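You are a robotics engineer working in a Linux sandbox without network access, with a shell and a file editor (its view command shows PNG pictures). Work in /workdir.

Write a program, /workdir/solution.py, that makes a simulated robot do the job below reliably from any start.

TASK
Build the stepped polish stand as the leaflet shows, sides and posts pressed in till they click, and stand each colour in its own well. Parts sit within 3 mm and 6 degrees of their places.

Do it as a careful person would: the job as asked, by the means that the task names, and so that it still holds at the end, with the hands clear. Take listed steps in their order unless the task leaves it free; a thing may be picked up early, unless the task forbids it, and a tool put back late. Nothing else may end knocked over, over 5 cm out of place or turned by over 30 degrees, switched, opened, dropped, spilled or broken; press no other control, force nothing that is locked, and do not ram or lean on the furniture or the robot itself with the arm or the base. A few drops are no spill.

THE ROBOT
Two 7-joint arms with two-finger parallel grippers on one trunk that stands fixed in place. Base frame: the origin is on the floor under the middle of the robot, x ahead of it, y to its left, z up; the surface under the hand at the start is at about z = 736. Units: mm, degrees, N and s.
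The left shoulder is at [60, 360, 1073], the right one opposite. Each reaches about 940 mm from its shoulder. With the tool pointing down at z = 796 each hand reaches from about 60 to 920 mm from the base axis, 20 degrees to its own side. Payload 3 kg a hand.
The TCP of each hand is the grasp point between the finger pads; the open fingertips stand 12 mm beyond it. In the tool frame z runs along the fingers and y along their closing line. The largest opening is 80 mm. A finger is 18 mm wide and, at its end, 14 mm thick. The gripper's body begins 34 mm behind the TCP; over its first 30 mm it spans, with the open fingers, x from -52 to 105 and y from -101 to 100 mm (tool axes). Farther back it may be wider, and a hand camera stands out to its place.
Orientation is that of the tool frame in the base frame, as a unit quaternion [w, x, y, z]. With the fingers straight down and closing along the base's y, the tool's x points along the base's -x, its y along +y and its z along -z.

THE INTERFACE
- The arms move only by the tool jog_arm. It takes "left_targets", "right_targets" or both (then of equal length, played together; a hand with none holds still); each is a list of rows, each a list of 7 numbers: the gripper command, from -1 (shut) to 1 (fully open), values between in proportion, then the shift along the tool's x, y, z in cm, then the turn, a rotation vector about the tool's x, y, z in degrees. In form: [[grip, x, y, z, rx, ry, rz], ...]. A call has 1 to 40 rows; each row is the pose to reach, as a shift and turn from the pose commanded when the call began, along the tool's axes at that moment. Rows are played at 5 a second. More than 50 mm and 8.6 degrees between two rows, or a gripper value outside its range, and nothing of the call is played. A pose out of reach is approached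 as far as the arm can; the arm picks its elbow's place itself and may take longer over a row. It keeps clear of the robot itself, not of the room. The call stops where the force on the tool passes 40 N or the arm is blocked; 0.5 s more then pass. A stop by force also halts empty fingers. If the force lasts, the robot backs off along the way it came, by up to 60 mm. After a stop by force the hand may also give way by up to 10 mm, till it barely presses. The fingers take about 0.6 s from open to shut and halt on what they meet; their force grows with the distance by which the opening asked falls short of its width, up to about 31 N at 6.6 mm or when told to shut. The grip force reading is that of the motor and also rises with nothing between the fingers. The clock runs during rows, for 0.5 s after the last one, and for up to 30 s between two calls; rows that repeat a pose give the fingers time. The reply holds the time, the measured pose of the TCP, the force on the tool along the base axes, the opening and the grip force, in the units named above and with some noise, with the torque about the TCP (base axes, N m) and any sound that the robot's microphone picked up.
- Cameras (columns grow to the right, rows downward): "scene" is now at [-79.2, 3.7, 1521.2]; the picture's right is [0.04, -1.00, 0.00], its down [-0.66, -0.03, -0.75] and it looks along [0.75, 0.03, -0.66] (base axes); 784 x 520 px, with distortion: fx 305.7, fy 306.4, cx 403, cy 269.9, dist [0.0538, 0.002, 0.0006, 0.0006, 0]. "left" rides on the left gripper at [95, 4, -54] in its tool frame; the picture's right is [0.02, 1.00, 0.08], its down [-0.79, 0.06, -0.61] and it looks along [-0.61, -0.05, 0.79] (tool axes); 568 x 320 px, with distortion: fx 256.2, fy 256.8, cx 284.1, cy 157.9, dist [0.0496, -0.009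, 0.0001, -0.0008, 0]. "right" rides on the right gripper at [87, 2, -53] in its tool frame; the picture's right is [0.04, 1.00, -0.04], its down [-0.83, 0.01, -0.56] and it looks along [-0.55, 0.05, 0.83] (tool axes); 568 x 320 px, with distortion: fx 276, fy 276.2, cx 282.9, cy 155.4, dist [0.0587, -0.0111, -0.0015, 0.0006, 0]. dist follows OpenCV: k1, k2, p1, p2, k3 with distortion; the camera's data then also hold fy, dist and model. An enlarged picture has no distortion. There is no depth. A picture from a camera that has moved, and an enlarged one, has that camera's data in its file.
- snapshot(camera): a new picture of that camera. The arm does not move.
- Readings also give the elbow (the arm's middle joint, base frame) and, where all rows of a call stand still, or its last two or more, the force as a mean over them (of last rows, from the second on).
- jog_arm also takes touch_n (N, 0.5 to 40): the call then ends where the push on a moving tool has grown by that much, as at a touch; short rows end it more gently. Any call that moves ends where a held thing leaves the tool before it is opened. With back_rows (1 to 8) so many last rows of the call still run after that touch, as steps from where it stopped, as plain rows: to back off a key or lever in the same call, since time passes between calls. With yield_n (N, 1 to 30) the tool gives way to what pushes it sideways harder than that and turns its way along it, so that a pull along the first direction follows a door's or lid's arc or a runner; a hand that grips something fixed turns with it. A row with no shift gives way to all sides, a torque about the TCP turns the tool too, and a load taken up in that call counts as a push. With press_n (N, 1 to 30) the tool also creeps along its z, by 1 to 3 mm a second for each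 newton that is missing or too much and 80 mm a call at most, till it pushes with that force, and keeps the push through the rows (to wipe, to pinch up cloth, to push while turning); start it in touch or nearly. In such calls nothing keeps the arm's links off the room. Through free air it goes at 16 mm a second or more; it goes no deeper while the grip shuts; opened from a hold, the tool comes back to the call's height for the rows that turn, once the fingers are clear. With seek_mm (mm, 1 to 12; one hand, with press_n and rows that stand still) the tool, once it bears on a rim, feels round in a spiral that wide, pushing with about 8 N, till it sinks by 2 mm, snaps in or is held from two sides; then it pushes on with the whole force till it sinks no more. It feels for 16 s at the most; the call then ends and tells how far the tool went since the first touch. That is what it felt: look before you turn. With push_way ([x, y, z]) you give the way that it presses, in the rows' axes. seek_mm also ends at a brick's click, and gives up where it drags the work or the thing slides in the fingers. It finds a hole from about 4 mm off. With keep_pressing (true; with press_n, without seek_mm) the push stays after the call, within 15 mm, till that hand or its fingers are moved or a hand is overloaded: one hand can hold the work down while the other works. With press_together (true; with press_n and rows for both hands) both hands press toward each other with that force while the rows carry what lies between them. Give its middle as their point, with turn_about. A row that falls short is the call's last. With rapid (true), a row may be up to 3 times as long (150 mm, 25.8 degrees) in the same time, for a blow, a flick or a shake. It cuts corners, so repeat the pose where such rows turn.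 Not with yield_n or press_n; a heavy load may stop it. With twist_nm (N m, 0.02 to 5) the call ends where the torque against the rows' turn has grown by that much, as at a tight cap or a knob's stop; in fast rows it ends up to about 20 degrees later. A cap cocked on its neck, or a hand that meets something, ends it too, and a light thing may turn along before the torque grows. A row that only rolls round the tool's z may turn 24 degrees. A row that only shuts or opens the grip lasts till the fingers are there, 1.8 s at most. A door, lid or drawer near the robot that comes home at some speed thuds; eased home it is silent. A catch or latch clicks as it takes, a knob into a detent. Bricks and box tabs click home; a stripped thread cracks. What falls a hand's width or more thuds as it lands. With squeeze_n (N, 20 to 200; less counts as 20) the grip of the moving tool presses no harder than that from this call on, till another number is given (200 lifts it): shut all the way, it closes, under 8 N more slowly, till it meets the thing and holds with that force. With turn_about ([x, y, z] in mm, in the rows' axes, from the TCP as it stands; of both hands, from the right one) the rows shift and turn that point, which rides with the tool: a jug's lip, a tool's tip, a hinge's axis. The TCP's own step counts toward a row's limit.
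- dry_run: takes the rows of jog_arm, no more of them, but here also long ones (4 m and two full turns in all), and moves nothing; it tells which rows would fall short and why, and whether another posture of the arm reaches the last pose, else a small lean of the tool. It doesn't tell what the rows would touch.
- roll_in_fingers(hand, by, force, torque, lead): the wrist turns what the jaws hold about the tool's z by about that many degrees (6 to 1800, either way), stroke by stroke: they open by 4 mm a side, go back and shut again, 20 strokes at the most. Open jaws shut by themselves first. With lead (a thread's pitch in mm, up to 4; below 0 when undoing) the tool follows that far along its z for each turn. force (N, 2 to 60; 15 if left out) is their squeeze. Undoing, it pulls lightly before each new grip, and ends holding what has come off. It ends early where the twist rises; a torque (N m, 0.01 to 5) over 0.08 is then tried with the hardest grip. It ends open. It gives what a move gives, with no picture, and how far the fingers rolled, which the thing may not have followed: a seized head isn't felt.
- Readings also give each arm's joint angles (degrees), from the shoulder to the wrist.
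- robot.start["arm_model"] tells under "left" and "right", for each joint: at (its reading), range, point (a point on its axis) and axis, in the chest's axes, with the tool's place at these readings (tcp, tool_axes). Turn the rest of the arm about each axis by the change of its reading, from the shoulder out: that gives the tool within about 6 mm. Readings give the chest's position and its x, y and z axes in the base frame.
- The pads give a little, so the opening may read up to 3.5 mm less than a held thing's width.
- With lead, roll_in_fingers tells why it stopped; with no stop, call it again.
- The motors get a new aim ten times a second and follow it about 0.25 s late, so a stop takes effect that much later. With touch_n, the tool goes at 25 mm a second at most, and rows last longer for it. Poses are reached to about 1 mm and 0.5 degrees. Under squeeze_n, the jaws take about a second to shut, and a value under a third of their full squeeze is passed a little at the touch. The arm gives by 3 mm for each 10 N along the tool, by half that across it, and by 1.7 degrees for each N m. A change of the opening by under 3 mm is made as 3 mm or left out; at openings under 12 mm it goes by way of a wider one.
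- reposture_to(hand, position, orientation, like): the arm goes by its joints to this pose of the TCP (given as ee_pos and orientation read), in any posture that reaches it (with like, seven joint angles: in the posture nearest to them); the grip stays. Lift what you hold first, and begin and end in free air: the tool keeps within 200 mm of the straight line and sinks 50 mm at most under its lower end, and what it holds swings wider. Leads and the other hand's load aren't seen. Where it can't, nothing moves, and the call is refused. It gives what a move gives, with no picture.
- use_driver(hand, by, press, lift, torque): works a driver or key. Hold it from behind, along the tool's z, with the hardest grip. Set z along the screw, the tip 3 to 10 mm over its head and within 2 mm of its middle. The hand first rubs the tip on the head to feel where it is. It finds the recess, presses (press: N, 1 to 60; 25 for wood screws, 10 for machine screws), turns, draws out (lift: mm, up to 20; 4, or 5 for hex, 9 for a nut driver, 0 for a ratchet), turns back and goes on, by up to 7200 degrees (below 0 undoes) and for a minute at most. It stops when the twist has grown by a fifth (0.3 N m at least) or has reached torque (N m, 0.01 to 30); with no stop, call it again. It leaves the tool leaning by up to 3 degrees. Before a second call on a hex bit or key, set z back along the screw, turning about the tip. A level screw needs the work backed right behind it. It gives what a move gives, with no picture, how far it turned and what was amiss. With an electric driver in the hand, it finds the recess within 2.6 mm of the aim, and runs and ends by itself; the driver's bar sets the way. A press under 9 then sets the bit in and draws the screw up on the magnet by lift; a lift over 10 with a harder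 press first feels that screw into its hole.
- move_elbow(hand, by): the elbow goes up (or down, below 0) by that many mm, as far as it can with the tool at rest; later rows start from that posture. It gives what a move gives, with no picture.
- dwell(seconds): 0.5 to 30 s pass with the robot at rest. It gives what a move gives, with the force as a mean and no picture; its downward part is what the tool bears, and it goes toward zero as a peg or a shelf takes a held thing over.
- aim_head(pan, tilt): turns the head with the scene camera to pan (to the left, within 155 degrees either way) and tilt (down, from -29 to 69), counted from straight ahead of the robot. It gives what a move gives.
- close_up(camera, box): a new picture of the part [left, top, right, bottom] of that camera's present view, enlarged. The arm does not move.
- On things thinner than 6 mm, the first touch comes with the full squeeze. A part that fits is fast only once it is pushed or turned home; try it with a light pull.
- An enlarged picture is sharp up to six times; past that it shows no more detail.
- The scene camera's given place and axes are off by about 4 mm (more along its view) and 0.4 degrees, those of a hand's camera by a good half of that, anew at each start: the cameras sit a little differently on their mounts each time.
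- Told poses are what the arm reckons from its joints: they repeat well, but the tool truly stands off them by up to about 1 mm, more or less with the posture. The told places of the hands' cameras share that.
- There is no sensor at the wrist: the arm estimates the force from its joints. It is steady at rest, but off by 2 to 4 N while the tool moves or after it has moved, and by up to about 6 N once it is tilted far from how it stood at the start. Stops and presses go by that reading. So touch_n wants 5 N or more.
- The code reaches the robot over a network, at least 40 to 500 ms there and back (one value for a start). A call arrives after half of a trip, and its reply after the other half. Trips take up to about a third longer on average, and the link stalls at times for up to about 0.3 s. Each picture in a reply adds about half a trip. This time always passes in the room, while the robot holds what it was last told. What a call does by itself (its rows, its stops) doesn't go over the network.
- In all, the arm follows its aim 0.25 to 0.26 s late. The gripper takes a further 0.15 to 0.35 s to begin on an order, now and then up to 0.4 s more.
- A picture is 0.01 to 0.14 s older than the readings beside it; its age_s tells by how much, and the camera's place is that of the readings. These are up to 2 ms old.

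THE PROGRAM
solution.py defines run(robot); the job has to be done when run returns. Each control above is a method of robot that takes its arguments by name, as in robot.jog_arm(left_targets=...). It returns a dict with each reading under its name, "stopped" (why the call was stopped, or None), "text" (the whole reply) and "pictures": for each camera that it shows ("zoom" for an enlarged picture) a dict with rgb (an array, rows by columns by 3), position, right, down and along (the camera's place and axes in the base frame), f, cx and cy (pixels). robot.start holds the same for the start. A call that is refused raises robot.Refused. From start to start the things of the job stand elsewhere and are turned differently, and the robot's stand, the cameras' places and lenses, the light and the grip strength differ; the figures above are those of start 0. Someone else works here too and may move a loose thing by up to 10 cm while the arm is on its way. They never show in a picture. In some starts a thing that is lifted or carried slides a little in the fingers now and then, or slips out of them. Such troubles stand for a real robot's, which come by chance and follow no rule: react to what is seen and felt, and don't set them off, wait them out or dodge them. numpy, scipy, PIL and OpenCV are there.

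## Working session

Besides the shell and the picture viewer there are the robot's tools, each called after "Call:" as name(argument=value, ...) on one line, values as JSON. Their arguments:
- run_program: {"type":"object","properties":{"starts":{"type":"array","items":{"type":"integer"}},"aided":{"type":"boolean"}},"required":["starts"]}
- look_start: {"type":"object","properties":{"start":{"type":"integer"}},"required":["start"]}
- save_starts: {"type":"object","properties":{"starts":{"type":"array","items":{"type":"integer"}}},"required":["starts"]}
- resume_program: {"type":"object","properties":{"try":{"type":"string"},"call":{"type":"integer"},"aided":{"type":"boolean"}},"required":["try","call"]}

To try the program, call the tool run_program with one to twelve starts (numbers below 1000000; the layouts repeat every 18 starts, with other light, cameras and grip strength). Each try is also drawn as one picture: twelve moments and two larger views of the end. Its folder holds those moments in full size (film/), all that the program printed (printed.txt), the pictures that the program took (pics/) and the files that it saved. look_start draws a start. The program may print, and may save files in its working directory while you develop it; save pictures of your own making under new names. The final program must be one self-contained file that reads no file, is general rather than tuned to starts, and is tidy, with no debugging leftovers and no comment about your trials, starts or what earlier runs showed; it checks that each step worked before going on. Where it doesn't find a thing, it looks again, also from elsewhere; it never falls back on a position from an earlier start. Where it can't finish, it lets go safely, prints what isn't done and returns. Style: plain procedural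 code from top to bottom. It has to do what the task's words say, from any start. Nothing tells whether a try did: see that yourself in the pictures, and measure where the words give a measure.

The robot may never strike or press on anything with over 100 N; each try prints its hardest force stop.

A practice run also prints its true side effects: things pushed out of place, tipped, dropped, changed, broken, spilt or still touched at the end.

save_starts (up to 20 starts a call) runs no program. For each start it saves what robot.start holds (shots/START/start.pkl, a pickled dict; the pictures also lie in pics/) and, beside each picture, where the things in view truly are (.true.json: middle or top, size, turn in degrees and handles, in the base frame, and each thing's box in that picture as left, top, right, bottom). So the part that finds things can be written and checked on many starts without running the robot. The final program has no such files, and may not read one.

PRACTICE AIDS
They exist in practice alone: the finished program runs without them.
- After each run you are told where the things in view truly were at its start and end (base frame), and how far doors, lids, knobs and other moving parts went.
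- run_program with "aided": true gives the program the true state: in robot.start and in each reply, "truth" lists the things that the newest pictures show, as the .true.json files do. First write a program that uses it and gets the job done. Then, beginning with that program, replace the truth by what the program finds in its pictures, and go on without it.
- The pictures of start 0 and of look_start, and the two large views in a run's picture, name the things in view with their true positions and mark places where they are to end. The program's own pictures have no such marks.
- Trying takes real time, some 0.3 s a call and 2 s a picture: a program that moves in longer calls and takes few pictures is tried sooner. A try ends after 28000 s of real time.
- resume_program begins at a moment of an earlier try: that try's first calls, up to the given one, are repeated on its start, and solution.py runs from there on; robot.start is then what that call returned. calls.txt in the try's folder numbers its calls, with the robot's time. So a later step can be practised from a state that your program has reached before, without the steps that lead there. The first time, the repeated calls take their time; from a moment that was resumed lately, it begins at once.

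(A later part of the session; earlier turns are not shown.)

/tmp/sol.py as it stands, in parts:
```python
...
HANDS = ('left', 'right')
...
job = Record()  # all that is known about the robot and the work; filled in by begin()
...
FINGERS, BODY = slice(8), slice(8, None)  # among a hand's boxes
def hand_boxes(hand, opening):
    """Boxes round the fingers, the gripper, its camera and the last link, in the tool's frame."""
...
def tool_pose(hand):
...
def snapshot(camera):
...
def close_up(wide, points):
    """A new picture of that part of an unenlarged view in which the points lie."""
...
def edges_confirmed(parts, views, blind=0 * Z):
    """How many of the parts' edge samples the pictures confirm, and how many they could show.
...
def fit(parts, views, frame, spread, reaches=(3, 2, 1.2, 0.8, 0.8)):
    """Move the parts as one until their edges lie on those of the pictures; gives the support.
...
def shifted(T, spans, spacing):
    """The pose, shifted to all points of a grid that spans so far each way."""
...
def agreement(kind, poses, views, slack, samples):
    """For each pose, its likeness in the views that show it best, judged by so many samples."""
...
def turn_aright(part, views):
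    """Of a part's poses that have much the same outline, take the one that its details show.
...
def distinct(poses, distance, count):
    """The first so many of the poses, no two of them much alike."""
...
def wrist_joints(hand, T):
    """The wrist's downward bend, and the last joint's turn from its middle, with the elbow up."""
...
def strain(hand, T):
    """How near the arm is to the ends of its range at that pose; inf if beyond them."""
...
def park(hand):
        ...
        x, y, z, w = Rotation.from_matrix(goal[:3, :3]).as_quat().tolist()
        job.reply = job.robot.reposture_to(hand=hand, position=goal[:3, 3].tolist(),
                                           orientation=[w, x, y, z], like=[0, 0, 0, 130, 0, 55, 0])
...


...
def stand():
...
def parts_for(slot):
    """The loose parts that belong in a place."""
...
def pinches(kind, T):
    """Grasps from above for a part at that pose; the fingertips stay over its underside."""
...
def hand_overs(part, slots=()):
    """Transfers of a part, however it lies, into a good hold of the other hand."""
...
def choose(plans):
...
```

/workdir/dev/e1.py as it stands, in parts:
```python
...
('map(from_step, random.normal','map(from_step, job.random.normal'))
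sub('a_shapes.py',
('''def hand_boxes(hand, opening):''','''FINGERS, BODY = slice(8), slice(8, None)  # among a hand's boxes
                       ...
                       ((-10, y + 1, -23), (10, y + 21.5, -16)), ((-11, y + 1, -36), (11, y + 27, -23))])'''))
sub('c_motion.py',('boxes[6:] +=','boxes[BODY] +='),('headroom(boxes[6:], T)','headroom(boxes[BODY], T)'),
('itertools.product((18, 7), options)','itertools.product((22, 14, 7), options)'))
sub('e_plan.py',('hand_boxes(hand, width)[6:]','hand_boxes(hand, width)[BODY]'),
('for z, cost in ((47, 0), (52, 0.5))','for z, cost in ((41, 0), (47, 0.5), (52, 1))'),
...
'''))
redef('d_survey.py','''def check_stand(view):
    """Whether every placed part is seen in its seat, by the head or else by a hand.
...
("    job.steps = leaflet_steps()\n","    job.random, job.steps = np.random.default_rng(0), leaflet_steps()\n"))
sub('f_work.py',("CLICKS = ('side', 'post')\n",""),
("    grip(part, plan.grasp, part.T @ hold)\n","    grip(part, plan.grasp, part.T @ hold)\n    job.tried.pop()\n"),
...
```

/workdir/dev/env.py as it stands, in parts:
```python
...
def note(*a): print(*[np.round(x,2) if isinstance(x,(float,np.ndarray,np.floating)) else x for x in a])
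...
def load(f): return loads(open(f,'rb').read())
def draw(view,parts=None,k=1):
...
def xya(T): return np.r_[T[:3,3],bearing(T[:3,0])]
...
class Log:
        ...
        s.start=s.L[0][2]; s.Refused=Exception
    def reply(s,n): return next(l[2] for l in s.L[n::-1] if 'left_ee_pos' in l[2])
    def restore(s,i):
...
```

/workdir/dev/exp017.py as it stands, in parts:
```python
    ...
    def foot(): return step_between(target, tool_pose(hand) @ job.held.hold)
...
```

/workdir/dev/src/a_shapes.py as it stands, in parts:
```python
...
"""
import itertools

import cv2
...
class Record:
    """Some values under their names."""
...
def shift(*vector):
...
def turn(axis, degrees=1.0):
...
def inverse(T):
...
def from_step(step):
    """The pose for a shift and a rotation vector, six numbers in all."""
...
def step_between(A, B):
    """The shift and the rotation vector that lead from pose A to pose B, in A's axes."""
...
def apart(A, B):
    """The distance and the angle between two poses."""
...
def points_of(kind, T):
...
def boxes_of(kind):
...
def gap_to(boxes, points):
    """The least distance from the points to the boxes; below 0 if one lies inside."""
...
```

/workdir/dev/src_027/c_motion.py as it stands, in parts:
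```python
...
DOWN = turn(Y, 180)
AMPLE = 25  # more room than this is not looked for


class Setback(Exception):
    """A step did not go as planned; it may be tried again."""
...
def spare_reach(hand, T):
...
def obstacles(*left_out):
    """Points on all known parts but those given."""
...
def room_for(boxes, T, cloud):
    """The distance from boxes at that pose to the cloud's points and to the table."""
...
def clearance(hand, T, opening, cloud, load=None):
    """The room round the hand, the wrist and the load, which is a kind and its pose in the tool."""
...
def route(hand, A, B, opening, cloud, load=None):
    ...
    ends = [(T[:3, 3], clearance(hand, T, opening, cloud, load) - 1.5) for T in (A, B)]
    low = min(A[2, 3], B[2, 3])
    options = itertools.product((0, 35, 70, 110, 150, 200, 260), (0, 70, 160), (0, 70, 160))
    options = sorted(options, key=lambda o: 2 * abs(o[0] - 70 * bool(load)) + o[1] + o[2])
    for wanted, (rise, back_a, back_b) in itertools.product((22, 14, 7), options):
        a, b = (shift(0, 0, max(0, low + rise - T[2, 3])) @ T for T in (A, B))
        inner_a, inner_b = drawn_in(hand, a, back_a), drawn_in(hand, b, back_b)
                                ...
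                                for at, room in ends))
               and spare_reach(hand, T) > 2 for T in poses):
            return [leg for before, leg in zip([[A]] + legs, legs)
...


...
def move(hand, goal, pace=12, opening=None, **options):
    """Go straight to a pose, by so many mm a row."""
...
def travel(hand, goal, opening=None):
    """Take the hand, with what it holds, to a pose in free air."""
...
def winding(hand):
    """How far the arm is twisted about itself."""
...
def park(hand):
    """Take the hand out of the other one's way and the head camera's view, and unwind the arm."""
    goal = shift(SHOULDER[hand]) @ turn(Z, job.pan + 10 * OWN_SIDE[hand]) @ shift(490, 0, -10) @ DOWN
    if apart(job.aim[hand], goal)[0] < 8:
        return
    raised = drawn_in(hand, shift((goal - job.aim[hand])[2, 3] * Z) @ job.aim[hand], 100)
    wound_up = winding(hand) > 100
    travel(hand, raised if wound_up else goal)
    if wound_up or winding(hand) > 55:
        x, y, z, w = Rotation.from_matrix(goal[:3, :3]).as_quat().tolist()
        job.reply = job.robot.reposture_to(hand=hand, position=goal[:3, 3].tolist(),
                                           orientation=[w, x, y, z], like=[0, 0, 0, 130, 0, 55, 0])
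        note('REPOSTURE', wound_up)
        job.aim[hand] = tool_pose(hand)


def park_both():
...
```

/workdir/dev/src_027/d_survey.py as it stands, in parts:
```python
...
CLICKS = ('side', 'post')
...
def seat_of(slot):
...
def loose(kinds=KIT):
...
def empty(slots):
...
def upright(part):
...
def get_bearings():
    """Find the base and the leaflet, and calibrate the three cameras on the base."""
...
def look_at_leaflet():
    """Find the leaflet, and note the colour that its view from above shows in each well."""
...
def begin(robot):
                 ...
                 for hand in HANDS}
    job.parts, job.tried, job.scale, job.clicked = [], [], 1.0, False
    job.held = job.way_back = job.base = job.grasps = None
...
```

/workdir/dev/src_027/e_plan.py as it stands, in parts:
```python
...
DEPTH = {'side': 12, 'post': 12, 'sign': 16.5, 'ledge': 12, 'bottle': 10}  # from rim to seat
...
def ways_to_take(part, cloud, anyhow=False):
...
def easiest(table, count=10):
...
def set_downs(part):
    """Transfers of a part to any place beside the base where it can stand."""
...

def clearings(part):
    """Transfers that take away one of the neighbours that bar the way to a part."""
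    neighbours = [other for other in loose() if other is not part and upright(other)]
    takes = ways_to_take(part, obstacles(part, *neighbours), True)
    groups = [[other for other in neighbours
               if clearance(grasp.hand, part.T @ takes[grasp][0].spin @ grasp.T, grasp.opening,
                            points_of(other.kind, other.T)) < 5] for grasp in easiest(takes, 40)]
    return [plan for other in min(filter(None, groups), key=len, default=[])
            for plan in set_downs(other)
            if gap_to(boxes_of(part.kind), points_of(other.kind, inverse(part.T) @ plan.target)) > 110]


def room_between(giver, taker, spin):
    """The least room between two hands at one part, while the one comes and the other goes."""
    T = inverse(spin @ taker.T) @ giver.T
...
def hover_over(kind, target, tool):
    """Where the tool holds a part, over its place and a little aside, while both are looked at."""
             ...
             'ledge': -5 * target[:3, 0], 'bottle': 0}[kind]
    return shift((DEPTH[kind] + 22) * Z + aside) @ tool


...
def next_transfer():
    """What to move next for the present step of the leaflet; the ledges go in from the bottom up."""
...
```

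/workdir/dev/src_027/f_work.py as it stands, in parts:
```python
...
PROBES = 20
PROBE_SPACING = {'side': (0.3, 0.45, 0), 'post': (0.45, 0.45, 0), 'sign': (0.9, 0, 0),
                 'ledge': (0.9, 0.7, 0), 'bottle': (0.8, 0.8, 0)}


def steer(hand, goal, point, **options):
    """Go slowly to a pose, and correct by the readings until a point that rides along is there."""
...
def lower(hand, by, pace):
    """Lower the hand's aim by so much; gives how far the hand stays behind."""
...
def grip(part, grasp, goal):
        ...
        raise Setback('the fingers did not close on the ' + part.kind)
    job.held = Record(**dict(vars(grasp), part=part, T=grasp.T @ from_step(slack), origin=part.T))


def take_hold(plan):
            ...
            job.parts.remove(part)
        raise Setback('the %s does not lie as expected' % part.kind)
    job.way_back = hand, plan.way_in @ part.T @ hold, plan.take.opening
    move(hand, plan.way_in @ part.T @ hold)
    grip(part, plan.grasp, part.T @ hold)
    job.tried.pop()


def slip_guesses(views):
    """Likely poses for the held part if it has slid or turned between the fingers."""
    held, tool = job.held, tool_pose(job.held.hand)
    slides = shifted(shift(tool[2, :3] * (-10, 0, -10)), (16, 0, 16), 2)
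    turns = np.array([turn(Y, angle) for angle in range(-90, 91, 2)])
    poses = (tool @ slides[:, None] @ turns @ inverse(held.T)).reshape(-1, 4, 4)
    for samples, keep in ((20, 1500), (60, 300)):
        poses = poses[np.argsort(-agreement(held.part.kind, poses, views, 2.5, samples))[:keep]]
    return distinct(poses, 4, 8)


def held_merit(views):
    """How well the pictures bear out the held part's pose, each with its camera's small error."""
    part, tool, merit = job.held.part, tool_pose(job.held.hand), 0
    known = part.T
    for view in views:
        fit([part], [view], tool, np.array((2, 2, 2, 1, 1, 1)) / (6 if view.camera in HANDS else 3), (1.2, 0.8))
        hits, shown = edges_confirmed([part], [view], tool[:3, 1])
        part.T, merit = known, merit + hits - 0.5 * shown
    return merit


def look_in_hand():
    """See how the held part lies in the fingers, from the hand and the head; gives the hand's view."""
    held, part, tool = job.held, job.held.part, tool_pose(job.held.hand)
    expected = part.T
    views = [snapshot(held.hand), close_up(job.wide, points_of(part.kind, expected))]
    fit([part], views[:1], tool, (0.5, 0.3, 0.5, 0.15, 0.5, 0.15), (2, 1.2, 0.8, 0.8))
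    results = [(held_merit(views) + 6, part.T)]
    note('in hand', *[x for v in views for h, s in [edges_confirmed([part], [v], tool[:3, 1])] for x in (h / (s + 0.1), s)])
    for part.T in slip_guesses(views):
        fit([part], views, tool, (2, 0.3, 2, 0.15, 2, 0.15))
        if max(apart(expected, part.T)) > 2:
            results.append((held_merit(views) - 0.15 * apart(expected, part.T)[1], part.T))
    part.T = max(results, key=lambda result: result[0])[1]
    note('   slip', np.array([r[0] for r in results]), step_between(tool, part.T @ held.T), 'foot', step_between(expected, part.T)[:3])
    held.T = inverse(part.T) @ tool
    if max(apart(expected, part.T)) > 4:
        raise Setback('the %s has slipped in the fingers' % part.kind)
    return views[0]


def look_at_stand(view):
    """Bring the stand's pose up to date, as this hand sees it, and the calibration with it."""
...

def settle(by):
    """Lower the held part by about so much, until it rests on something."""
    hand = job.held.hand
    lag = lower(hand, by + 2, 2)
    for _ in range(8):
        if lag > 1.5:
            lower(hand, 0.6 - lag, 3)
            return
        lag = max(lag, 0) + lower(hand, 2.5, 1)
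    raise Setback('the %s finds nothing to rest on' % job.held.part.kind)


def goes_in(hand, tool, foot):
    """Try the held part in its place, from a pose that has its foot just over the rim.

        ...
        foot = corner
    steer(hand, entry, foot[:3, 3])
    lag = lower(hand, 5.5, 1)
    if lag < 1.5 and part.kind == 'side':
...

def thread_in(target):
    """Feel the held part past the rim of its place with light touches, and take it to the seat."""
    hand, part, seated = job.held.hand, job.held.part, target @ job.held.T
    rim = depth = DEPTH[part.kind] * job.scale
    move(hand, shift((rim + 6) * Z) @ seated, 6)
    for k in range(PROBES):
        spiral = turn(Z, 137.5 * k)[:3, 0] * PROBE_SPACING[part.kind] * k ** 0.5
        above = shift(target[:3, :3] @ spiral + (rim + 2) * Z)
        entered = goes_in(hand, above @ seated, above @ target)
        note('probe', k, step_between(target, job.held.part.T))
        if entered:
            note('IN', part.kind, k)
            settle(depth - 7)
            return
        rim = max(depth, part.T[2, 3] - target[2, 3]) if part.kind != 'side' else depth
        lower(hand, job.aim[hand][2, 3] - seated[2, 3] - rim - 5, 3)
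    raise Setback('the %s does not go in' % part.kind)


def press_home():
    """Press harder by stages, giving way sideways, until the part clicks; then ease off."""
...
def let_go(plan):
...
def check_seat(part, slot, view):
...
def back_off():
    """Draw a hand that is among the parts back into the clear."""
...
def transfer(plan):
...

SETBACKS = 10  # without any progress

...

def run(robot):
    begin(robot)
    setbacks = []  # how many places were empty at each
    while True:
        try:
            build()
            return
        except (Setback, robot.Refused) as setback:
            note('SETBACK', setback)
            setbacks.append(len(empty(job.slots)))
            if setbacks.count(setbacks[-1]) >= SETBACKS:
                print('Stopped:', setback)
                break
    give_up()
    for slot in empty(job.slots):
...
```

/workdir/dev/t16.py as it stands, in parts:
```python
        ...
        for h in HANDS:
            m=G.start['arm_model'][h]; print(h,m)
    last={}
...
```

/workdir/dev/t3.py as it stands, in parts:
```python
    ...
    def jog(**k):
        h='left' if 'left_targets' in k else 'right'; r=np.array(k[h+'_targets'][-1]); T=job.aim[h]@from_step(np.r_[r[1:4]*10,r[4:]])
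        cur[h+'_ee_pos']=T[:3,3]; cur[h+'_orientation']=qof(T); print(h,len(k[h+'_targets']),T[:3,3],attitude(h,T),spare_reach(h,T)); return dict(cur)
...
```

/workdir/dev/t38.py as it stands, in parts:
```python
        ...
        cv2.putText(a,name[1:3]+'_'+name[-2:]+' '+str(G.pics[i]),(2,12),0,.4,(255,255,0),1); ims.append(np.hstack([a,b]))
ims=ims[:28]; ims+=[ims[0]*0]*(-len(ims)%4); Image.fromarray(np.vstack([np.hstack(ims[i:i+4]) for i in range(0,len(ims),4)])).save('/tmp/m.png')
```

```bash
cd /workdir/dev && export OMP_NUM_THREADS=1 && grep -n -E "PLAN|SETBACK" ../runs/027_start26/printed.txt | tail -14 | cut -c1-150 | head -6; python3 - <<'E'
from env import *
G=Log('027_start26'); G.restore(len(G.pics)-1); print('mat z',job.mat[2,3],job.pan, G.start['arm_model']['left'].keys() if isinstance(G.start['arm_model']['left'],dict) else '')
print([j['range'] for j in G.start['arm_model']['left']['joints']])
last=None
for n in range(283,len(G.L)):
    name,kw,r=G.L[n]
    if name in('jog_arm','reposture_to') and 'left_targets' in kw:
        j=np.round(r['left_joint angles']); 
        if last is None or abs(j-last).max()>6: print(n,len(kw['left_targets']),np.round(r['left_ee_pos']),j,[l[:150] for l in r['text'].split('\n') if 'reach' in l])
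        last=j
    if name=='dry_run' and n<330 and n%4==0: print(n,'dry',r['text'][:260].replace('\n',' '))
E
```

```text
159:[216 389s] SETBACK the ledge does not lie as expected
164:[232 443s] PLAN top ledge left cost 6.76 at [ 0.   94.99 16.48] tilt 40.0 w 40.97 None
184:[257 473s] PLAN bottle 1 of the top ledge left cost 4.72 at [ 0.    0.   57.77] tilt -30.0 w 15.83 None
205:[289 508s] PLAN bottle 2 of the top ledge left cost 7.12 at [ 0.    0.   64.77] tilt -30.0 w 15.83 None
223:[557 722s] SETBACK the left arm fell short
224:[558 724s] SETBACK the left arm fell short
mat z 741.7390211927251 19.7 dict_keys(['at', 'range', 'point', 'axis', 'slides', 'tcp', 'tool_axes'])Traceback (most recent call last):
  File "<stdin>", line 3, in <module>
KeyError: 'joints'
```

```bash
cd /workdir/dev && export OMP_NUM_THREADS=1 && python3 - <<'E'
from env import *
G=Log('027_start26'); G.restore(len(G.pics)-1)
print(np.array(G.start['arm_model']['left']['range']).round().tolist())
last=None;c=0
for n in range(256,len(G.L)):
    name,kw,r=G.L[n]
    if name in('jog_arm','reposture_to') and 'left_targets' in kw:
        j=np.round(r['left_joint angles']); 
        if last is None or abs(j-last).max()>6 or n>556 and n<559: print(n,len(kw['left_targets']),np.round(r['left_ee_pos']),j,[l[:250] for l in r['text'].split('\n') if 'reach' in l])
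        last=j
    if name=='dry_run' and n>310 and c<3 and n%7==0: c+=1; print(n,'dry',r['text'][:360].replace('\n',' '))
# how often are joints extreme in all runs
for d in sorted(glob.glob('/workdir/runs/02[2367]*')):
    G=Log(d.split('/')[-1]); o=d[-11:]
    for h in HANDS:
        J=np.array([r[h+'_joint angles'] for _,_,r in G.L if h+'_joint angles' in r]); o+=f' | j1 {abs(J[:,0]).max():.0f} j3 {abs(J[:,2]).max():.0f} j5 {abs(J[:,4]).max():.0f} j6min {J[:,5].min():.0f}'
    print(o)
E
```

```text
[[-164.0, 164.0], [-99.0, 99.0], [-164.0, 164.0], [6.0, 174.0], [-164.0, 164.0], [-33.0, 179.0], [-209.0, 119.0]]
258 27 [604. 114. 834.] [ 34.  42.   5.  98. 124. -33. -80.] []
267 17 [637. 451. 924.] [   4.   27.   -4.  104.  148.  -26. -122.] []
290 17 [683. 108. 841.] [  18.   48.   16.   83.  134.  -28. -125.] []
293 9 [703. 108. 806.] [  18.   56.   17.   75.  131.  -29. -125.] []
296 15 [656. 417. 929.] [   7.   30.   -4.   99.  149.  -30. -121.] []
315 dry left hand would fall short: row 3, 4, 5, 6, 7, 8, 9, 10, 11, 12, 13, 14, 15, 16, 17 (row 3: joint 5, 6 at its end (1 is at the shoulder); short by 37.0 mm and 43.0 degrees; another posture of the arm reaches the last pose)
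322 dry left hand would fall short: row 4, 5, 6, 7, 8, 9, 10, 11, 12 (row 4: joint 5, 6 at its end (1 is at the shoulder); short by 61.0 mm and 38.0 degrees; another posture of the arm reaches the last pose)
329 dry left hand would fall short: row 3, 4, 5, 6, 7, 8, 9, 10, 11, 12, 13, 14 (row 3: joint 5, 6 at its end (1 is at the shoulder); short by 44.0 mm and 18.0 degrees; another posture of the arm reaches the last pose)
557 7 [ 560.  401. 1031.] [  52.   10.  -50.  116.  163.  -33. -133.] ['left hand out of reach, approached as far as the arm can: row 5 (row 5: joint 5, 6 at its end (1 is at the shoulder); short by 11.0 mm and 1.0 degrees)']
558 5 [ 527.  398. 1045.] [  92.    8.  -90.  122.  164.  -33. -133.] ['left hand out of reach, approached as far as the arm can: row 2 (row 2: joint 5, 6 at its end (1 is at the shoulder); short by 3.0 mm and 0.0 degrees)']
559 3 [ 517.  398. 1048.] [ 104.    9. -102.  124.  164.  -33. -134.] ['left hand out of reach, approached as far as the arm can: row 1 (row 1: joint 5, 6 at its end (1 is at the shoulder); short by 11.0 mm and 0.0 degrees)']
560 3 [ 509.  398. 1051.] [ 113.   10. -111.  125.  165.  -32. -134.] ['left hand out of reach, approached as far as the arm can: row 1 (row 1: joint 5, 6 at its end (1 is at the shoulder); short by 8.0 mm and 0.0 degrees)']
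022_start28 | j1 97 j3 124 j5 79 j6min 10 | j1 74 j3 60 j5 71 j6min 13
022_start78 | j1 61 j3 45 j5 25 j6min 14 | j1 42 j3 23 j5 50 j6min 16
023_start25 | j1 63 j3 61 j5 64 j6min 16 | j1 164 j3 134 j5 116 j6min 13
023_start30 | j1 44 j3 36 j5 18 j6min 25 | j1 27 j3 36 j5 43 j6min 16
026_start21 | j1 60 j3 61 j5 48 j6min 13 | j1 62 j3 64 j5 43 j6min 2
026_start22 | j1 55 j3 40 j5 64 j6min 26 | j1 55 j3 36 j5 35 j6min 8
026_start30 | j1 54 j3 50 j5 59 j6min 22 | j1 69 j3 65 j5 77 j6min 14
026_start32 | j1 64 j3 61 j5 61 j6min 8 | j1 78 j3 62 j5 65 j6min 9
027_start23 | j1 68 j3 63 j5 29 j6min 9 | j1 61 j3 54 j5 77 j6min 4
027_start26 | j1 135 j3 133 j5 165 j6min -33 | j1 72 j3 35 j5 20 j6min 37
027_start27 | j1 74 j3 61 j5 60 j6min 22 | j1 78 j3 64 j5 47 j6min 3
027_start29 | j1 97 j3 118 j5 47 j6min 3 | j1 56 j3 50 j5 28 j6min 8
027_start31 | j1 74 j3 65 j5 72 j6min 22 | j1 92 j3 67 j5 73 j6min 11
027_start33 | j1 103 j3 123 j5 75 j6min 15 | j1 67 j3 65 j5 62 j6min 13
027_start34 | j1 68 j3 57 j5 65 j6min 17 | j1 70 j3 62 j5 77 j6min 10
027_start35 | j1 59 j3 53 j5 31 j6min 12 | j1 49 j3 29 j5 34 j6min 21
```

```bash
cd /workdir/dev && export OMP_NUM_THREADS=1 && python3 - <<'E'
from env import *
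G=Log('027_start26'); G.restore(len(G.pics)-1)
last=None;c=0
for n in range(205,259):
    name,kw,r=G.L[n]
    if name in('jog_arm','reposture_to') and ('left_targets' in kw or kw.get('hand')=='left'):
        j=np.round(r['left_joint angles']); job.reply=r
        if last is None or abs(j-last).max()>10: print(n,name,len(kw.get('left_targets',[])),np.round(r['left_ee_pos']),j,np.round(wrist_joints('left',tool_pose('left'))))
        last=j
E
```

```text
205 jog_arm 1 [630. 378. 831.] [  0.  26.  -2. 123.   1.  31.  28.] [31. 74.]
215 jog_arm 22 [355. 631. 788.] [-38.  22. -15. 140.  57.  54.  19.] [28. 60.]
217 jog_arm 9 [354. 631. 983.] [-37.  -8. -20. 143.  36.  68.  44.] [49. 81.]
218 jog_arm 16 [ 485.  603. 1063.] [-24.  -9.  -6. 131.  -1.  59.   1.] [59. 45.]
222 jog_arm 13 [ 299.  706. 1001.] [-26. -27. -34. 159. -12.  28. -94.] [ 27. -75.]
224 jog_arm 15 [ 575.  656. 1001.] [   9.    7.  -38.  128.   10.   28. -179.] [  28. -128.]
226 jog_arm 26 [ 485.  602. 1062.] [  3. -11. -31. 130.  -7.  59.   5.] [59. 45.]
233 jog_arm 16 [404. 662. 788.] [-16.  33. -36. 129.  66.  66.  20.] [30. 66.]
242 jog_arm 15 [615. 479. 880.] [  4.  23. -26. 124.  70.  53.  48.] [18. 87.]
258 jog_arm 27 [604. 114. 834.] [ 34.  42.   5.  98. 124. -33. -80.] [ -0. 135.]
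```

```bash
cd /workdir/dev && export OMP_NUM_THREADS=1 && python3 - <<'E'
from sub import *
sub('a_shapes.py',("import itertools\n","import contextlib\nimport itertools\n"))
# ---- motion
sub('c_motion.py',("""    low = min(A[2, 3], B[2, 3])
    options = itertools.product((0, 35, 70, 110, 150, 200, 260), (0, 70, 160), (0, 70, 160))
    options = sorted(options, key=lambda o: 2 * abs(o[0] - 70 * bool(load)) + o[1] + o[2])
    for wanted, (rise, back_a, back_b) in itertools.product((22, 14, 7), options):
""","""    low, high = sorted((A[2, 3], B[2, 3]))
    options = itertools.product((0, 35, 70, high - low, 110, 150, 200, 260), *[(0, 70, 160)] * 2)
    best_rise = max(70, high - low) if load else 0
    options = sorted(options, key=lambda o: 2 * abs(o[0] - best_rise) + o[1] + o[2])
    demands = [(22, SAG), (14, SAG), (7, SAG)] + [(7, 0)] * bool(load)
    for (wanted, sag), (rise, back_a, back_b) in itertools.product(demands, options):
"""),("""               and spare_reach(hand, T) > 2 for T in poses):""","""               and not (load and room_for(boxes_of(load[0]), shift(-sag * Z) @ T @ load[1], cloud) < 0)
               and spare_reach(hand, T) > 2 for T in poses):"""),
("AMPLE = 25  # more room than this is not looked for\n","AMPLE = 25  # more room than this is not looked for\nSAG = 24  # room kept under a carried part, should it slide in the fingers\n"),
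("""    travel(hand, raised if wound_up else goal)
    if wound_up or winding(hand) > 55:
""","""    try:
        travel(hand, raised if wound_up else goal)
    except Setback:  # a twisted arm may fall a little short
        if winding(hand) < 100 or job.reply['stopped'] or job.aim[hand][2, 3] < goal[2, 3] - 70:
            raise
    if wound_up or winding(hand) > 55:
"""),
("""    if apart(job.aim[hand], goal)[0] < 8:
        return
""","""    if apart(job.aim[hand], goal)[0] < 8 and winding(hand) < 100:
        return
"""))
sub('a_shapes.py',("import contextlib\n",""))
# ---- plan
sub('e_plan.py',("(DEPTH[kind] + 22) * Z","(DEPTH[kind] + SAG + 2) * Z"))
redef('e_plan.py','''
def clearings(part):
    """Transfers that take away one of the neighbours that bar the way to a part."""
    neighbours = [other for other in loose() if other is not part and upright(other)]
    takes, groups = ways_to_take(part, obstacles(part, *neighbours), True), []
    for grasp in easiest(takes, 40):
        hand = grasp.hand, part.T @ takes[grasp][0].spin @ grasp.T, grasp.opening
        wanted = min(5, clearance(*hand, obstacles(*job.parts)))
        groups.append([other for other in neighbours
                       if clearance(*hand, points_of(other.kind, other.T)) < wanted])
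    return [plan for other in min(filter(None, groups), key=len, default=[])
            for plan in set_downs(other)
            if gap_to(boxes_of(part.kind), points_of(other.kind, inverse(part.T) @ plan.target)) > 110]
''')
# ---- work
sub('f_work.py',("""PROBE_SPACING = {'side': (0.3, 0.45, 0), 'post': (0.45, 0.45, 0), 'sign': (0.9, 0, 0),
                 'ledge': (0.9, 0.7, 0), 'bottle': (0.8, 0.8, 0)}
""","""PROBE_SPACING = {'side': (0.35, 0.4), 'post': (0.8, 0.35), 'sign': (0, 0.9), 'ledge': (0.9, 0.7),
                 'bottle': (1, 0.7)}  # along the finger pads, and along their closing line
"""),("""    job.held = Record(**dict(vars(grasp), part=part, T=grasp.T @ from_step(slack), origin=part.T))
""","""    hold = grasp.T @ from_step(slack)
    job.held = Record(**dict(vars(grasp), part=part, T=hold, gripped=hold))
"""),("""        raise Setback('the %s does not lie as expected' % part.kind)
""","""        raise Setback('the %s does not lie as expected' % part.kind)
    if (part.kind == 'post' or not upright(part)) and turn_aright(part, [view]):
        raise Setback('the %s lies the other way round' % part.kind)
"""))
redef('f_work.py','''
def slip_guesses(views):
    """Likely poses for the held part if it has slid or turned between the fingers."""
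    held, tool = job.held, tool_pose(job.held.hand)
    down = tool[2, :3] * (-1, 0, -1)
    slides = shifted(shift(10 * down), (16, 0, 16), 2)
    turns = np.array([turn(Y, angle) for angle in range(-90, 91, 2)])
    poses = (tool @ slides[:, None] @ turns @ inverse(held.gripped)).reshape(-1, 4, 4)
    for samples, keep in ((20, 1500), (60, 300)):
        poses = poses[np.argsort(-agreement(held.part.kind, poses, views, 2.5, samples))[:keep]]
    plain = [tool @ shift(by * down) @ turn(Y, angle) @ inverse(held.gripped)
             for by in range(0, 28, 3) for angle in (-5, 0, 5)]
    return [held.part.T] + plain + distinct(poses, 4, 8)


def held_merit(views):
    """How credible the held part's pose is, by the pictures and by how far it has gone astray."""
    part, tool = job.held.part, tool_pose(job.held.hand)
    known, (x, y, z) = part.T, (part.T @ job.held.gripped - tool)[:3, 3]
    merit = -0.7 * (np.hypot(x, y) + max(z, 0)) - 0.3 * apart(known @ job.held.gripped, tool)[1]
    for view, error in zip(views, (0.35, 1)):  # what each camera itself may be off by
        fit([part], [view], tool, [error] * 3 + [0.2] * 3, (0.5 + 2 * error, 0.5 + error, 0.8))
        hits, shown = edges_confirmed([part], [view], tool[:3, 1])
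        part.T, merit = known, merit + hits - 0.5 * shown
    return merit


def look_in_hand():
    """See how the held part lies in the fingers, from the hand and from the head.

    Gives the hand's view, and the distance and the angle by which the part has slipped.
    """
    held, part, tool = job.held, job.held.part, tool_pose(job.held.hand)
    views = [snapshot(held.hand), close_up(job.wide, points_of(part.kind, part.T))]
    guesses, before = slip_guesses(views), held.T
    part.T = tool @ inverse(held.gripped)
    fit([part], views[:1], tool, (0.5, 0.3, 0.5, 0.15, 0.5, 0.15), (2, 1.2, 0.8, 0.8))
    results = [(held_merit(views) + 7, part.T)]
    note('in hand', *[x for v in views for h, s in [edges_confirmed([part], [v], tool[:3, 1])] for x in (h / (s + 0.1), s)])
    for part.T in guesses:
        fit([part], views, tool, (2, 0.3, 2, 0.15, 2, 0.15))
        results.append((held_merit(views), part.T))
    part.T = max(results, key=lambda result: result[0])[1]
    note('   slip', np.array([results[0][0], max(r[0] for r in results[1:])]), step_between(tool, part.T @ held.gripped), 'foot', step_between(tool @ inverse(held.gripped), part.T)[:3])
    held.T = inverse(part.T) @ tool
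    return (views[0], *apart(before, held.T))
''')
redef('f_work.py','''
def settle(by):
    """Lower the held part by about so much, until it rests on something."""
    hand, lag = job.held.hand, 0
    for _ in range(int(by / 3.5) + 8):
        lag = max(lag, 0) + lower(hand, 3.5, 1.8)
        if lag > 1.8:
            lower(hand, 0.6 - lag, 3)
            return
    raise Setback('the %s finds nothing to rest on' % job.held.part.kind)
''')
sub('f_work.py',("    steer(hand, entry, foot[:3, 3])\n","    steer(hand, entry, foot[:3, 3], touch_n=9)\n"))
redef('f_work.py','''
def thread_in(target):
    """Feel the held part past the rim of its place with light touches, and take it to the seat."""
    hand, kind, seated = job.held.hand, job.held.part.kind, target @ job.held.T
    depth, axes = DEPTH[kind] * job.scale, np.c_[np.cross(seated[:3, 1], Z), seated[:3, 1]]
    move(hand, shift(max(depth + 6, (job.aim[hand] - seated)[2, 3] - 6) * Z) @ seated, 6, touch_n=9)
    for k in range(PROBES):
        spiral = turn(Z, 137.5 * k)[:2, 0] * PROBE_SPACING[kind] * k ** 0.5
        above = shift(axes @ spiral + (depth + 2) * Z)
        entered = goes_in(hand, above @ seated, above @ target)
        note('probe', k, step_between(target, job.held.part.T))
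        if entered:
            note('IN', kind, k)
            settle(depth - 7)
            return
        lower(hand, (job.aim[hand] - seated)[2, 3] - depth - 14, 4)
    raise Setback('the %s does not go in' % kind)
''')
redef('f_work.py','''
def put_in_seat(plan, view):
    """Take the held part into its seat. If it won't go, it is to be set down and gripped anew."""
    held, slot = job.held, plan.slot
    look_at_stand(view)
    if slot.on:
        fit([slot.on.part], [view], slot.on.part.T, (0.3, 0.3, 0, 0, 0, 0.2), (1.2, 0.8))
    job.clicked = held.seats = False
    try:
        thread_in(seat_of(slot) @ plan.put.spin)
        if slot.kind in CLICKS:
            press_home()
    except Setback as setback:
        note('MISFIT', setback)
        back_off()
        job.disturbed = True
        return
    held.part.T = seat_of(slot)
    let_go(plan)
    check_seat(held.part, slot, snapshot(held.hand))


def place(plan):
    held, target = job.held, plan.target @ plan.put.spin
    travel(held.hand, hover_over(held.part.kind, plan.target, target @ held.T))
    view, _, angle = look_in_hand()
    if angle > (3 if plan.slot else 8):  # the planned way no longer suits the hold
        note('TURNED', angle)
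        held.seats, job.disturbed = False, True
        return
    job.way_back = held.hand, job.aim[held.hand], plan.put.opening
    if plan.slot:
        put_in_seat(plan, view)
    else:
        height = max(6, (job.aim[held.hand] - target @ held.T)[2, 3] - 10)
        move(held.hand, shift(height * Z) @ target @ held.T, 6)
        settle(height)
        held.part.T = target
        let_go(plan)
''')
sub('f_work.py',("""    look_in_hand()
    ready, opening""","""    if max(look_in_hand()[1:]) > 4:  # the planned way no longer suits the hold
        note('TURNED')
        return
    ready, opening"""),
("SETBACKS = 10  # without any progress","PATIENCE = 20  # transfers and setbacks in a row that may fill no place"))
redef('f_work.py','''
def have_patience():
    """Count one more attempt; False once too many have gone by without progress."""
    job.attempts.append(len(empty(job.slots)))
    return job.attempts.count(job.attempts[-1]) < PATIENCE


def build():
    """Take stock and go on from there, until a last look shows every part in its place."""
    raise_hands()
    if job.grasps is None:
        get_bearings()
        note('scale', job.scale * 100)
    take_stock()
    while empty(job.slots):
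        if any(slot.on and slot.colour is None for slot in job.slots):
            look_at_leaflet()
        plan = next_transfer()
        if not have_patience():
            raise Setback('the work does not get on')
        transfer(plan)
        if plan.part.placed:
            job.tried = []
        job.disturbed |= (plan.grasp.pinch or plan.slot in job.steps[2] or not empty(job.slots)
                          or plan.part.kind == 'bottle' and plan.part.colour is None)
        if job.disturbed and not job.held:
            take_stock()
        elif winding(plan.grasp.hand) > 100 and not job.held:
            park(plan.grasp.hand)
    park_both()
''')
redef('f_work.py','''
def run(robot):
    begin(robot)
    while have_patience():
        try:
            build()
            return
        except (Setback, robot.Refused) as setback:
            note('SETBACK', setback)
            print('Setback:', setback)
    give_up()
    for slot in empty(job.slots):
        print('Not done: the ' + slot.name)
''')
sub('d_survey.py',("job.parts, job.tried, job.scale, job.clicked = [], [], 1.0, False","job.parts, job.tried, job.attempts, job.scale, job.clicked = [], [], [], 1.0, False"))
E
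python3 build.py debug && python3 lint.py; cat t32.py
```

```text
2154 lines
unused set()
from env import *
import env
G=Log('026_start32'); i=G.pics.index(601); G.restore(i); v=G.view(i); r=job.reply; s=G.view(G.pics.index(604)); job.reply=r
env.snapshot=lambda c:v; env.close_up=lambda w,p:s
t=time.time()
try: look_in_hand()
except Setback as e: print(e)
print(time.time()-t)
```

```bash
cd /workdir/dev && export OMP_NUM_THREADS=1 && cat > t39.py <<'E'
from t11 import *
ims=[]
for a in sys.argv[1:]:
    d,n=a.split(':'); G=Log(d); i=max(i for i,m in enumerate(G.pics) if m<=int(n)); G.restore(i)
    for p in job.parts: p.votes=np.zeros(4)
    L=[p for p in loose() if not upright(p)]; job.new=L
    print(d,G.pics[i],[(p.kind,step_between(job.mat,p.T)[:3].round(),(p.T[:3,2]@job.mat[:3,:3]).round(2)) for p in L],'stand',len(stand()),'mat',xya(job.mat))
    best=max(range(i-14,i+1),key=lambda k:(lambda v:edges_confirmed(L,[v])[0]*v.focal[0]/np.linalg.norm(v.T[:3,3]-L[0].T[:3,3]))(G.view(k)))
    ims.append(cv2.resize(draw(G.view(best),L),(660,420)))
    vars(job).pop('reply'); pickle.dump(vars(job),open(f'jobs/fall{d[-2:]}_{n}.pkl','wb'))
Image.fromarray(np.hstack(ims)).save('/tmp/m.png')
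E
grep -n -E "no way|DROP" ../runs/027_start{29,23,27}/printed.txt | cut -c8-140 | awk 'NR<4||NR%5==0'; python3 t39.py 027_start29:960 027_start23:9999 027_start27:99999
```

```text
/027_start29/printed.txt:653:[790 1325s] DROP bottle [-128.52 -153.68   95.9 ] 4 8
/027_start29/printed.txt:752:[918 1561s] DROP bottle [-60.42 -62.83  96.26] 12 16
/027_start29/printed.txt:763:[951 1647s] SETBACK no way was found to fetch the bottle 4 of the bottom ledge
/027_start29/printed.txt:769:[958 1681s] SETBACK no way was found to fetch the bottle 4 of the bottom ledge
/027_start29/printed.txt:784:[973 1681s] SETBACK no way was found to fetch the bottle 4 of the bottom ledge
/027_start23/printed.txt:414:[524 890s] SETBACK no way was found to fetch the bottle 3 of the top ledge
/027_start23/printed.txt:429:[539 890s] SETBACK no way was found to fetch the bottle 3 of the top ledge
027_start29 960 [('bottle', array([-163.,  -97.,   15.]), array([-0.05,  1.  , -0.  ]))] stand 20 mat [749.83 190.38 743.82  13.65]
027_start23 545 [('bottle', array([-19.,   5.,  91.]), array([-0.07, -0.99, -0.11]))] stand 12 mat [734.03  55.49 747.94   2.27]
027_start27 3244 [('bottle', array([ -45., -123.,   14.]), array([ 0.05, -1.  ,  0.01])), ('bottle', array([-107.,  230.,   13.]), array([ 1.  , -0.08,  0.05])), ('bottle', array([-120.,    0.,    9.]), array([ 0.62, -0.05,  0.78]))] stand 16 mat [731.36 -82.24 753.8   -6.96]
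```

View /tmp/m.png

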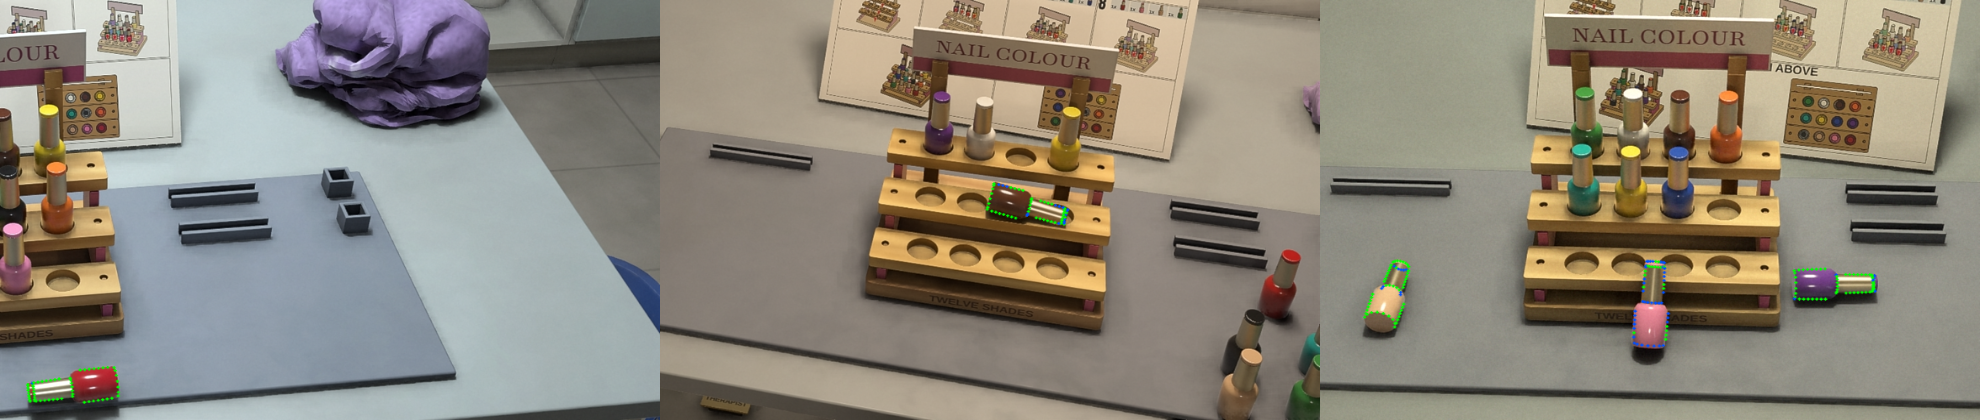

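```bash
cd /workdir/dev && export OMP_NUM_THREADS=1 && cat > t40.py <<'E'
from t11 import *
for st in sys.argv[1:]:
    vars(job).update(load(f"jobs/fall{st}.pkl")); prep(); slots=empty(next(filter(empty,job.steps)))
    for p in job.new:
        own=[s for s in job.slots if s.part is None and p in parts_for(s)]
        takes=ways_to_take(p,obstacles(p),True); H=hand_overs(p,own)
        c=choose(H)
        print(st,p.kind,'colour',p.colour,'own',[s.name for s in own],'pinches',len(pinches(p.kind,p.T)),'takes',len(takes),'overs',len(H),c and show(c))
E
python3 t40.py 29_960 23_9999 27_99999; sed -n 752,763p ../runs/027_start29/printed.txt
```

```text
29_960 bottle colour None own [] pinches 82 takes 0 overs 0 None
23_9999 bottle colour None own [] pinches 86 takes 0 overs 0 None
27_99999 bottle colour None own [] pinches 84 takes 7 overs 0 None
27_99999 bottle colour None own [] pinches 82 takes 10 overs 53 bott=>:l11.7d[w16s]
27_99999 bottle colour None own [] pinches 42 takes 13 overs 2 bott=>:r17.1d[w16s]
[918 1561s] DROP bottle [-60.42 -62.83  96.26] 12 16
[919 1563s] LOST 27.0 16.8
[919 1563s] SETBACK the bottle is not in the fingers
[924 1569s] stand from head 0.87 [-0.37  0.85  0.   -0.   -0.   -0.  ]
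[933 1592s]    best bottle 0.53
[933 1592s] missing {'bottle': 1}
[951 1647s]    cells 36454 poses 5034400
[951 1647s]    best bottle 0.79
[951 1647s]    aright bottle [ 208.6  -146.57  208.6  -146.57]
[951 1647s] missing {}
[951 1647s] after 0.93 [ 0.86  0.06  0.06 -0.08 -0.74  0.01] scene sign
[951 1647s] SETBACK no way was found to fetch the bottle 4 of the bottom ledge
```

```bash
cd /workdir/dev && export OMP_NUM_THREADS=1 && cat > t41.py <<'E'
from t11 import *
for st in sys.argv[1:]:
    vars(job).update(load(f"jobs/fall{st}.pkl")); prep(); p=job.new[0]; cloud=obstacles(p)
    print(st,'floor',job.floor,[(q.kind,step_between(job.mat,q.T)[:3].round()) for q in loose()][:4])
    for g in pinches(p.kind,p.T)[::5]:
        T=p.T@g.T; b=hand_boxes(g.hand,g.opening); b[BODY]+=[[-3],[3]]
        print('  ',g.hand,g.T[:3,3].round(),T[:3,2].round(1),'strain %.1f clear %.1f fingers %.1f body %.1f'%(strain(g.hand,T),clearance(g.hand,T,g.opening,cloud),room_for(b[FINGERS],T,cloud),room_for(b[BODY],T,cloud)))
E
python3 t41.py 29_960 23_9999 | head -44
```

```text
29_960 floor 734.8242264308957 [('bottle', array([-163.,  -97.,   15.]))]
   left [-1.  1. 12.] [ 0.2 -0.7 -0.6] strain inf clear -44.8 fingers 10.5 body -38.8
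   right [-1.  2. 12.] [ 0.1 -0.5 -0.9] strain inf clear -13.1 fingers 10.5 body -13.1
   left [ 0.  0. 12.] [-0. -0. -1.] strain 0.0 clear -2.8 fingers 11.5 body -2.8
   right [-1.  1. 12.] [-0.1  0.3 -0.9] strain 0.3 clear -7.4 fingers 10.5 body -7.4
   left [-1.  1. 12.] [-0.2  0.7 -0.6] strain 0.6 clear -13.7 fingers 10.5 body -13.7
   right [-1.  2. 12.] [-0.2  0.6 -0.8] strain 0.0 clear -28.8 fingers 10.5 body -22.8
   left [-0.  0. 12.] [-0.1  0.2 -1. ] strain inf clear -5.9 fingers 10.5 body -5.9
   right [-0.  0. 12.] [ 0.  -0.2 -1. ] strain 0.0 clear -5.8 fingers 10.5 body -5.8
   left [-1.  1. 25.] [ 0.2 -0.7 -0.6] strain inf clear -45.3 fingers 10.0 body -39.3
   right [-1.  1. 25.] [ 0.1 -0.5 -0.9] strain inf clear -14.2 fingers 10.0 body -14.2
   left [ 0.  0. 25.] [-0. -0. -1.] strain 0.0 clear -2.9 fingers 11.4 body -2.9
   right [-1.  1. 25.] [-0.1  0.3 -0.9] strain 0.4 clear -9.2 fingers 10.0 body -9.2
   left [-1.  1. 25.] [-0.2  0.7 -0.6] strain 0.4 clear -12.5 fingers 10.0 body -12.5
   right [-1.  1. 25.] [-0.2  0.6 -0.8] strain 0.0 clear -29.3 fingers 10.0 body -23.3
   left [ 0.  0. 25.] [-0.1  0.2 -1. ] strain inf clear -5.6 fingers 10.1 body -5.6
   right [ 0.  0. 25.] [ 0.  -0.2 -1. ] strain 0.1 clear -9.1 fingers 10.1 body -9.1
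   left [-1.  1. 25.] [ 0.2 -0.6 -0.8] strain 2.4 clear -14.2 fingers 10.0 body -14.2
23_9999 floor 738.937833801906 [('bottle', array([ -32., -343.,    0.])), ('bottle', array([-152., -344.,   -0.])), ('bottle', array([ -24., -273.,   -0.])), ('bottle', array([-151., -280.,    0.]))]
   left [ 0. -2. 12.] [ 0.   0.8 -0.6] strain inf clear -25.4 fingers -5.3 body -25.4
   right [ 0. -2. 12.] [ 0.   0.5 -0.9] strain 0.1 clear -25.4 fingers -2.8 body -25.4
   left [ 0.  0. 12.] [-0.  0. -1.] strain inf clear -17.4 fingers -0.7 body -17.4
   right [ 0. -1. 12.] [-0.  -0.3 -0.9] strain inf clear -22.1 fingers -2.6 body -22.1
   left [ 0. -2. 12.] [-0.  -0.8 -0.6] strain 0.0 clear -22.4 fingers -5.6 body -22.4
   right [ 0. -2. 11.] [-0.  -0.6 -0.8] strain inf clear -21.5 fingers -2.7 body -21.5
   left [ 0. -1. 12.] [-0.  -0.2 -1. ] strain 0.0 clear -21.5 fingers -1.1 body -21.5
   right [ 0. -1. 12.] [ 0.   0.2 -1. ] strain inf clear -16.8 fingers -1.1 body -16.8
   left [ 0. -2. 11.] [ 0.   0.6 -0.8] strain 1.7 clear -25.5 fingers -1.8 body -25.5
   right [ 0. -1. 24.] [ 0.   0.6 -0.8] strain 0.0 clear -23.6 fingers -3.2 body -23.6
   left [ 0.  0. 24.] [ 0.   0.2 -1. ] strain inf clear -18.1 fingers -1.8 body -18.1
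   right [ 0.  0. 24.] [-0.  -0.2 -1. ] strain 1.1 clear -17.4 fingers -1.8 body -17.4
   left [ 0. -1. 24.] [-0.  -0.6 -0.8] strain 0.0 clear -24.0 fingers -3.7 body -24.0
   right [ 0. -0. 24.] [-0.  -0.8 -0.6] strain inf clear -21.7 fingers -4.6 body -21.7
   left [ 0.  0. 24.] [-0.  -0.3 -0.9] strain 0.0 clear -23.1 fingers -2.6 body -23.1
   right [ 0.  0. 24.] [-0.  0. -1.] strain inf clear -16.7 fingers -1.2 body -16.7
   left [ 0. -1. 24.] [ 0.   0.5 -0.9] strain 0.9 clear -25.2 fingers -2.4 body -25.2
   right [ 0. -0. 24.] [ 0.   0.8 -0.6] strain 0.2 clear -18.0 fingers -4.0 body -18.0
```

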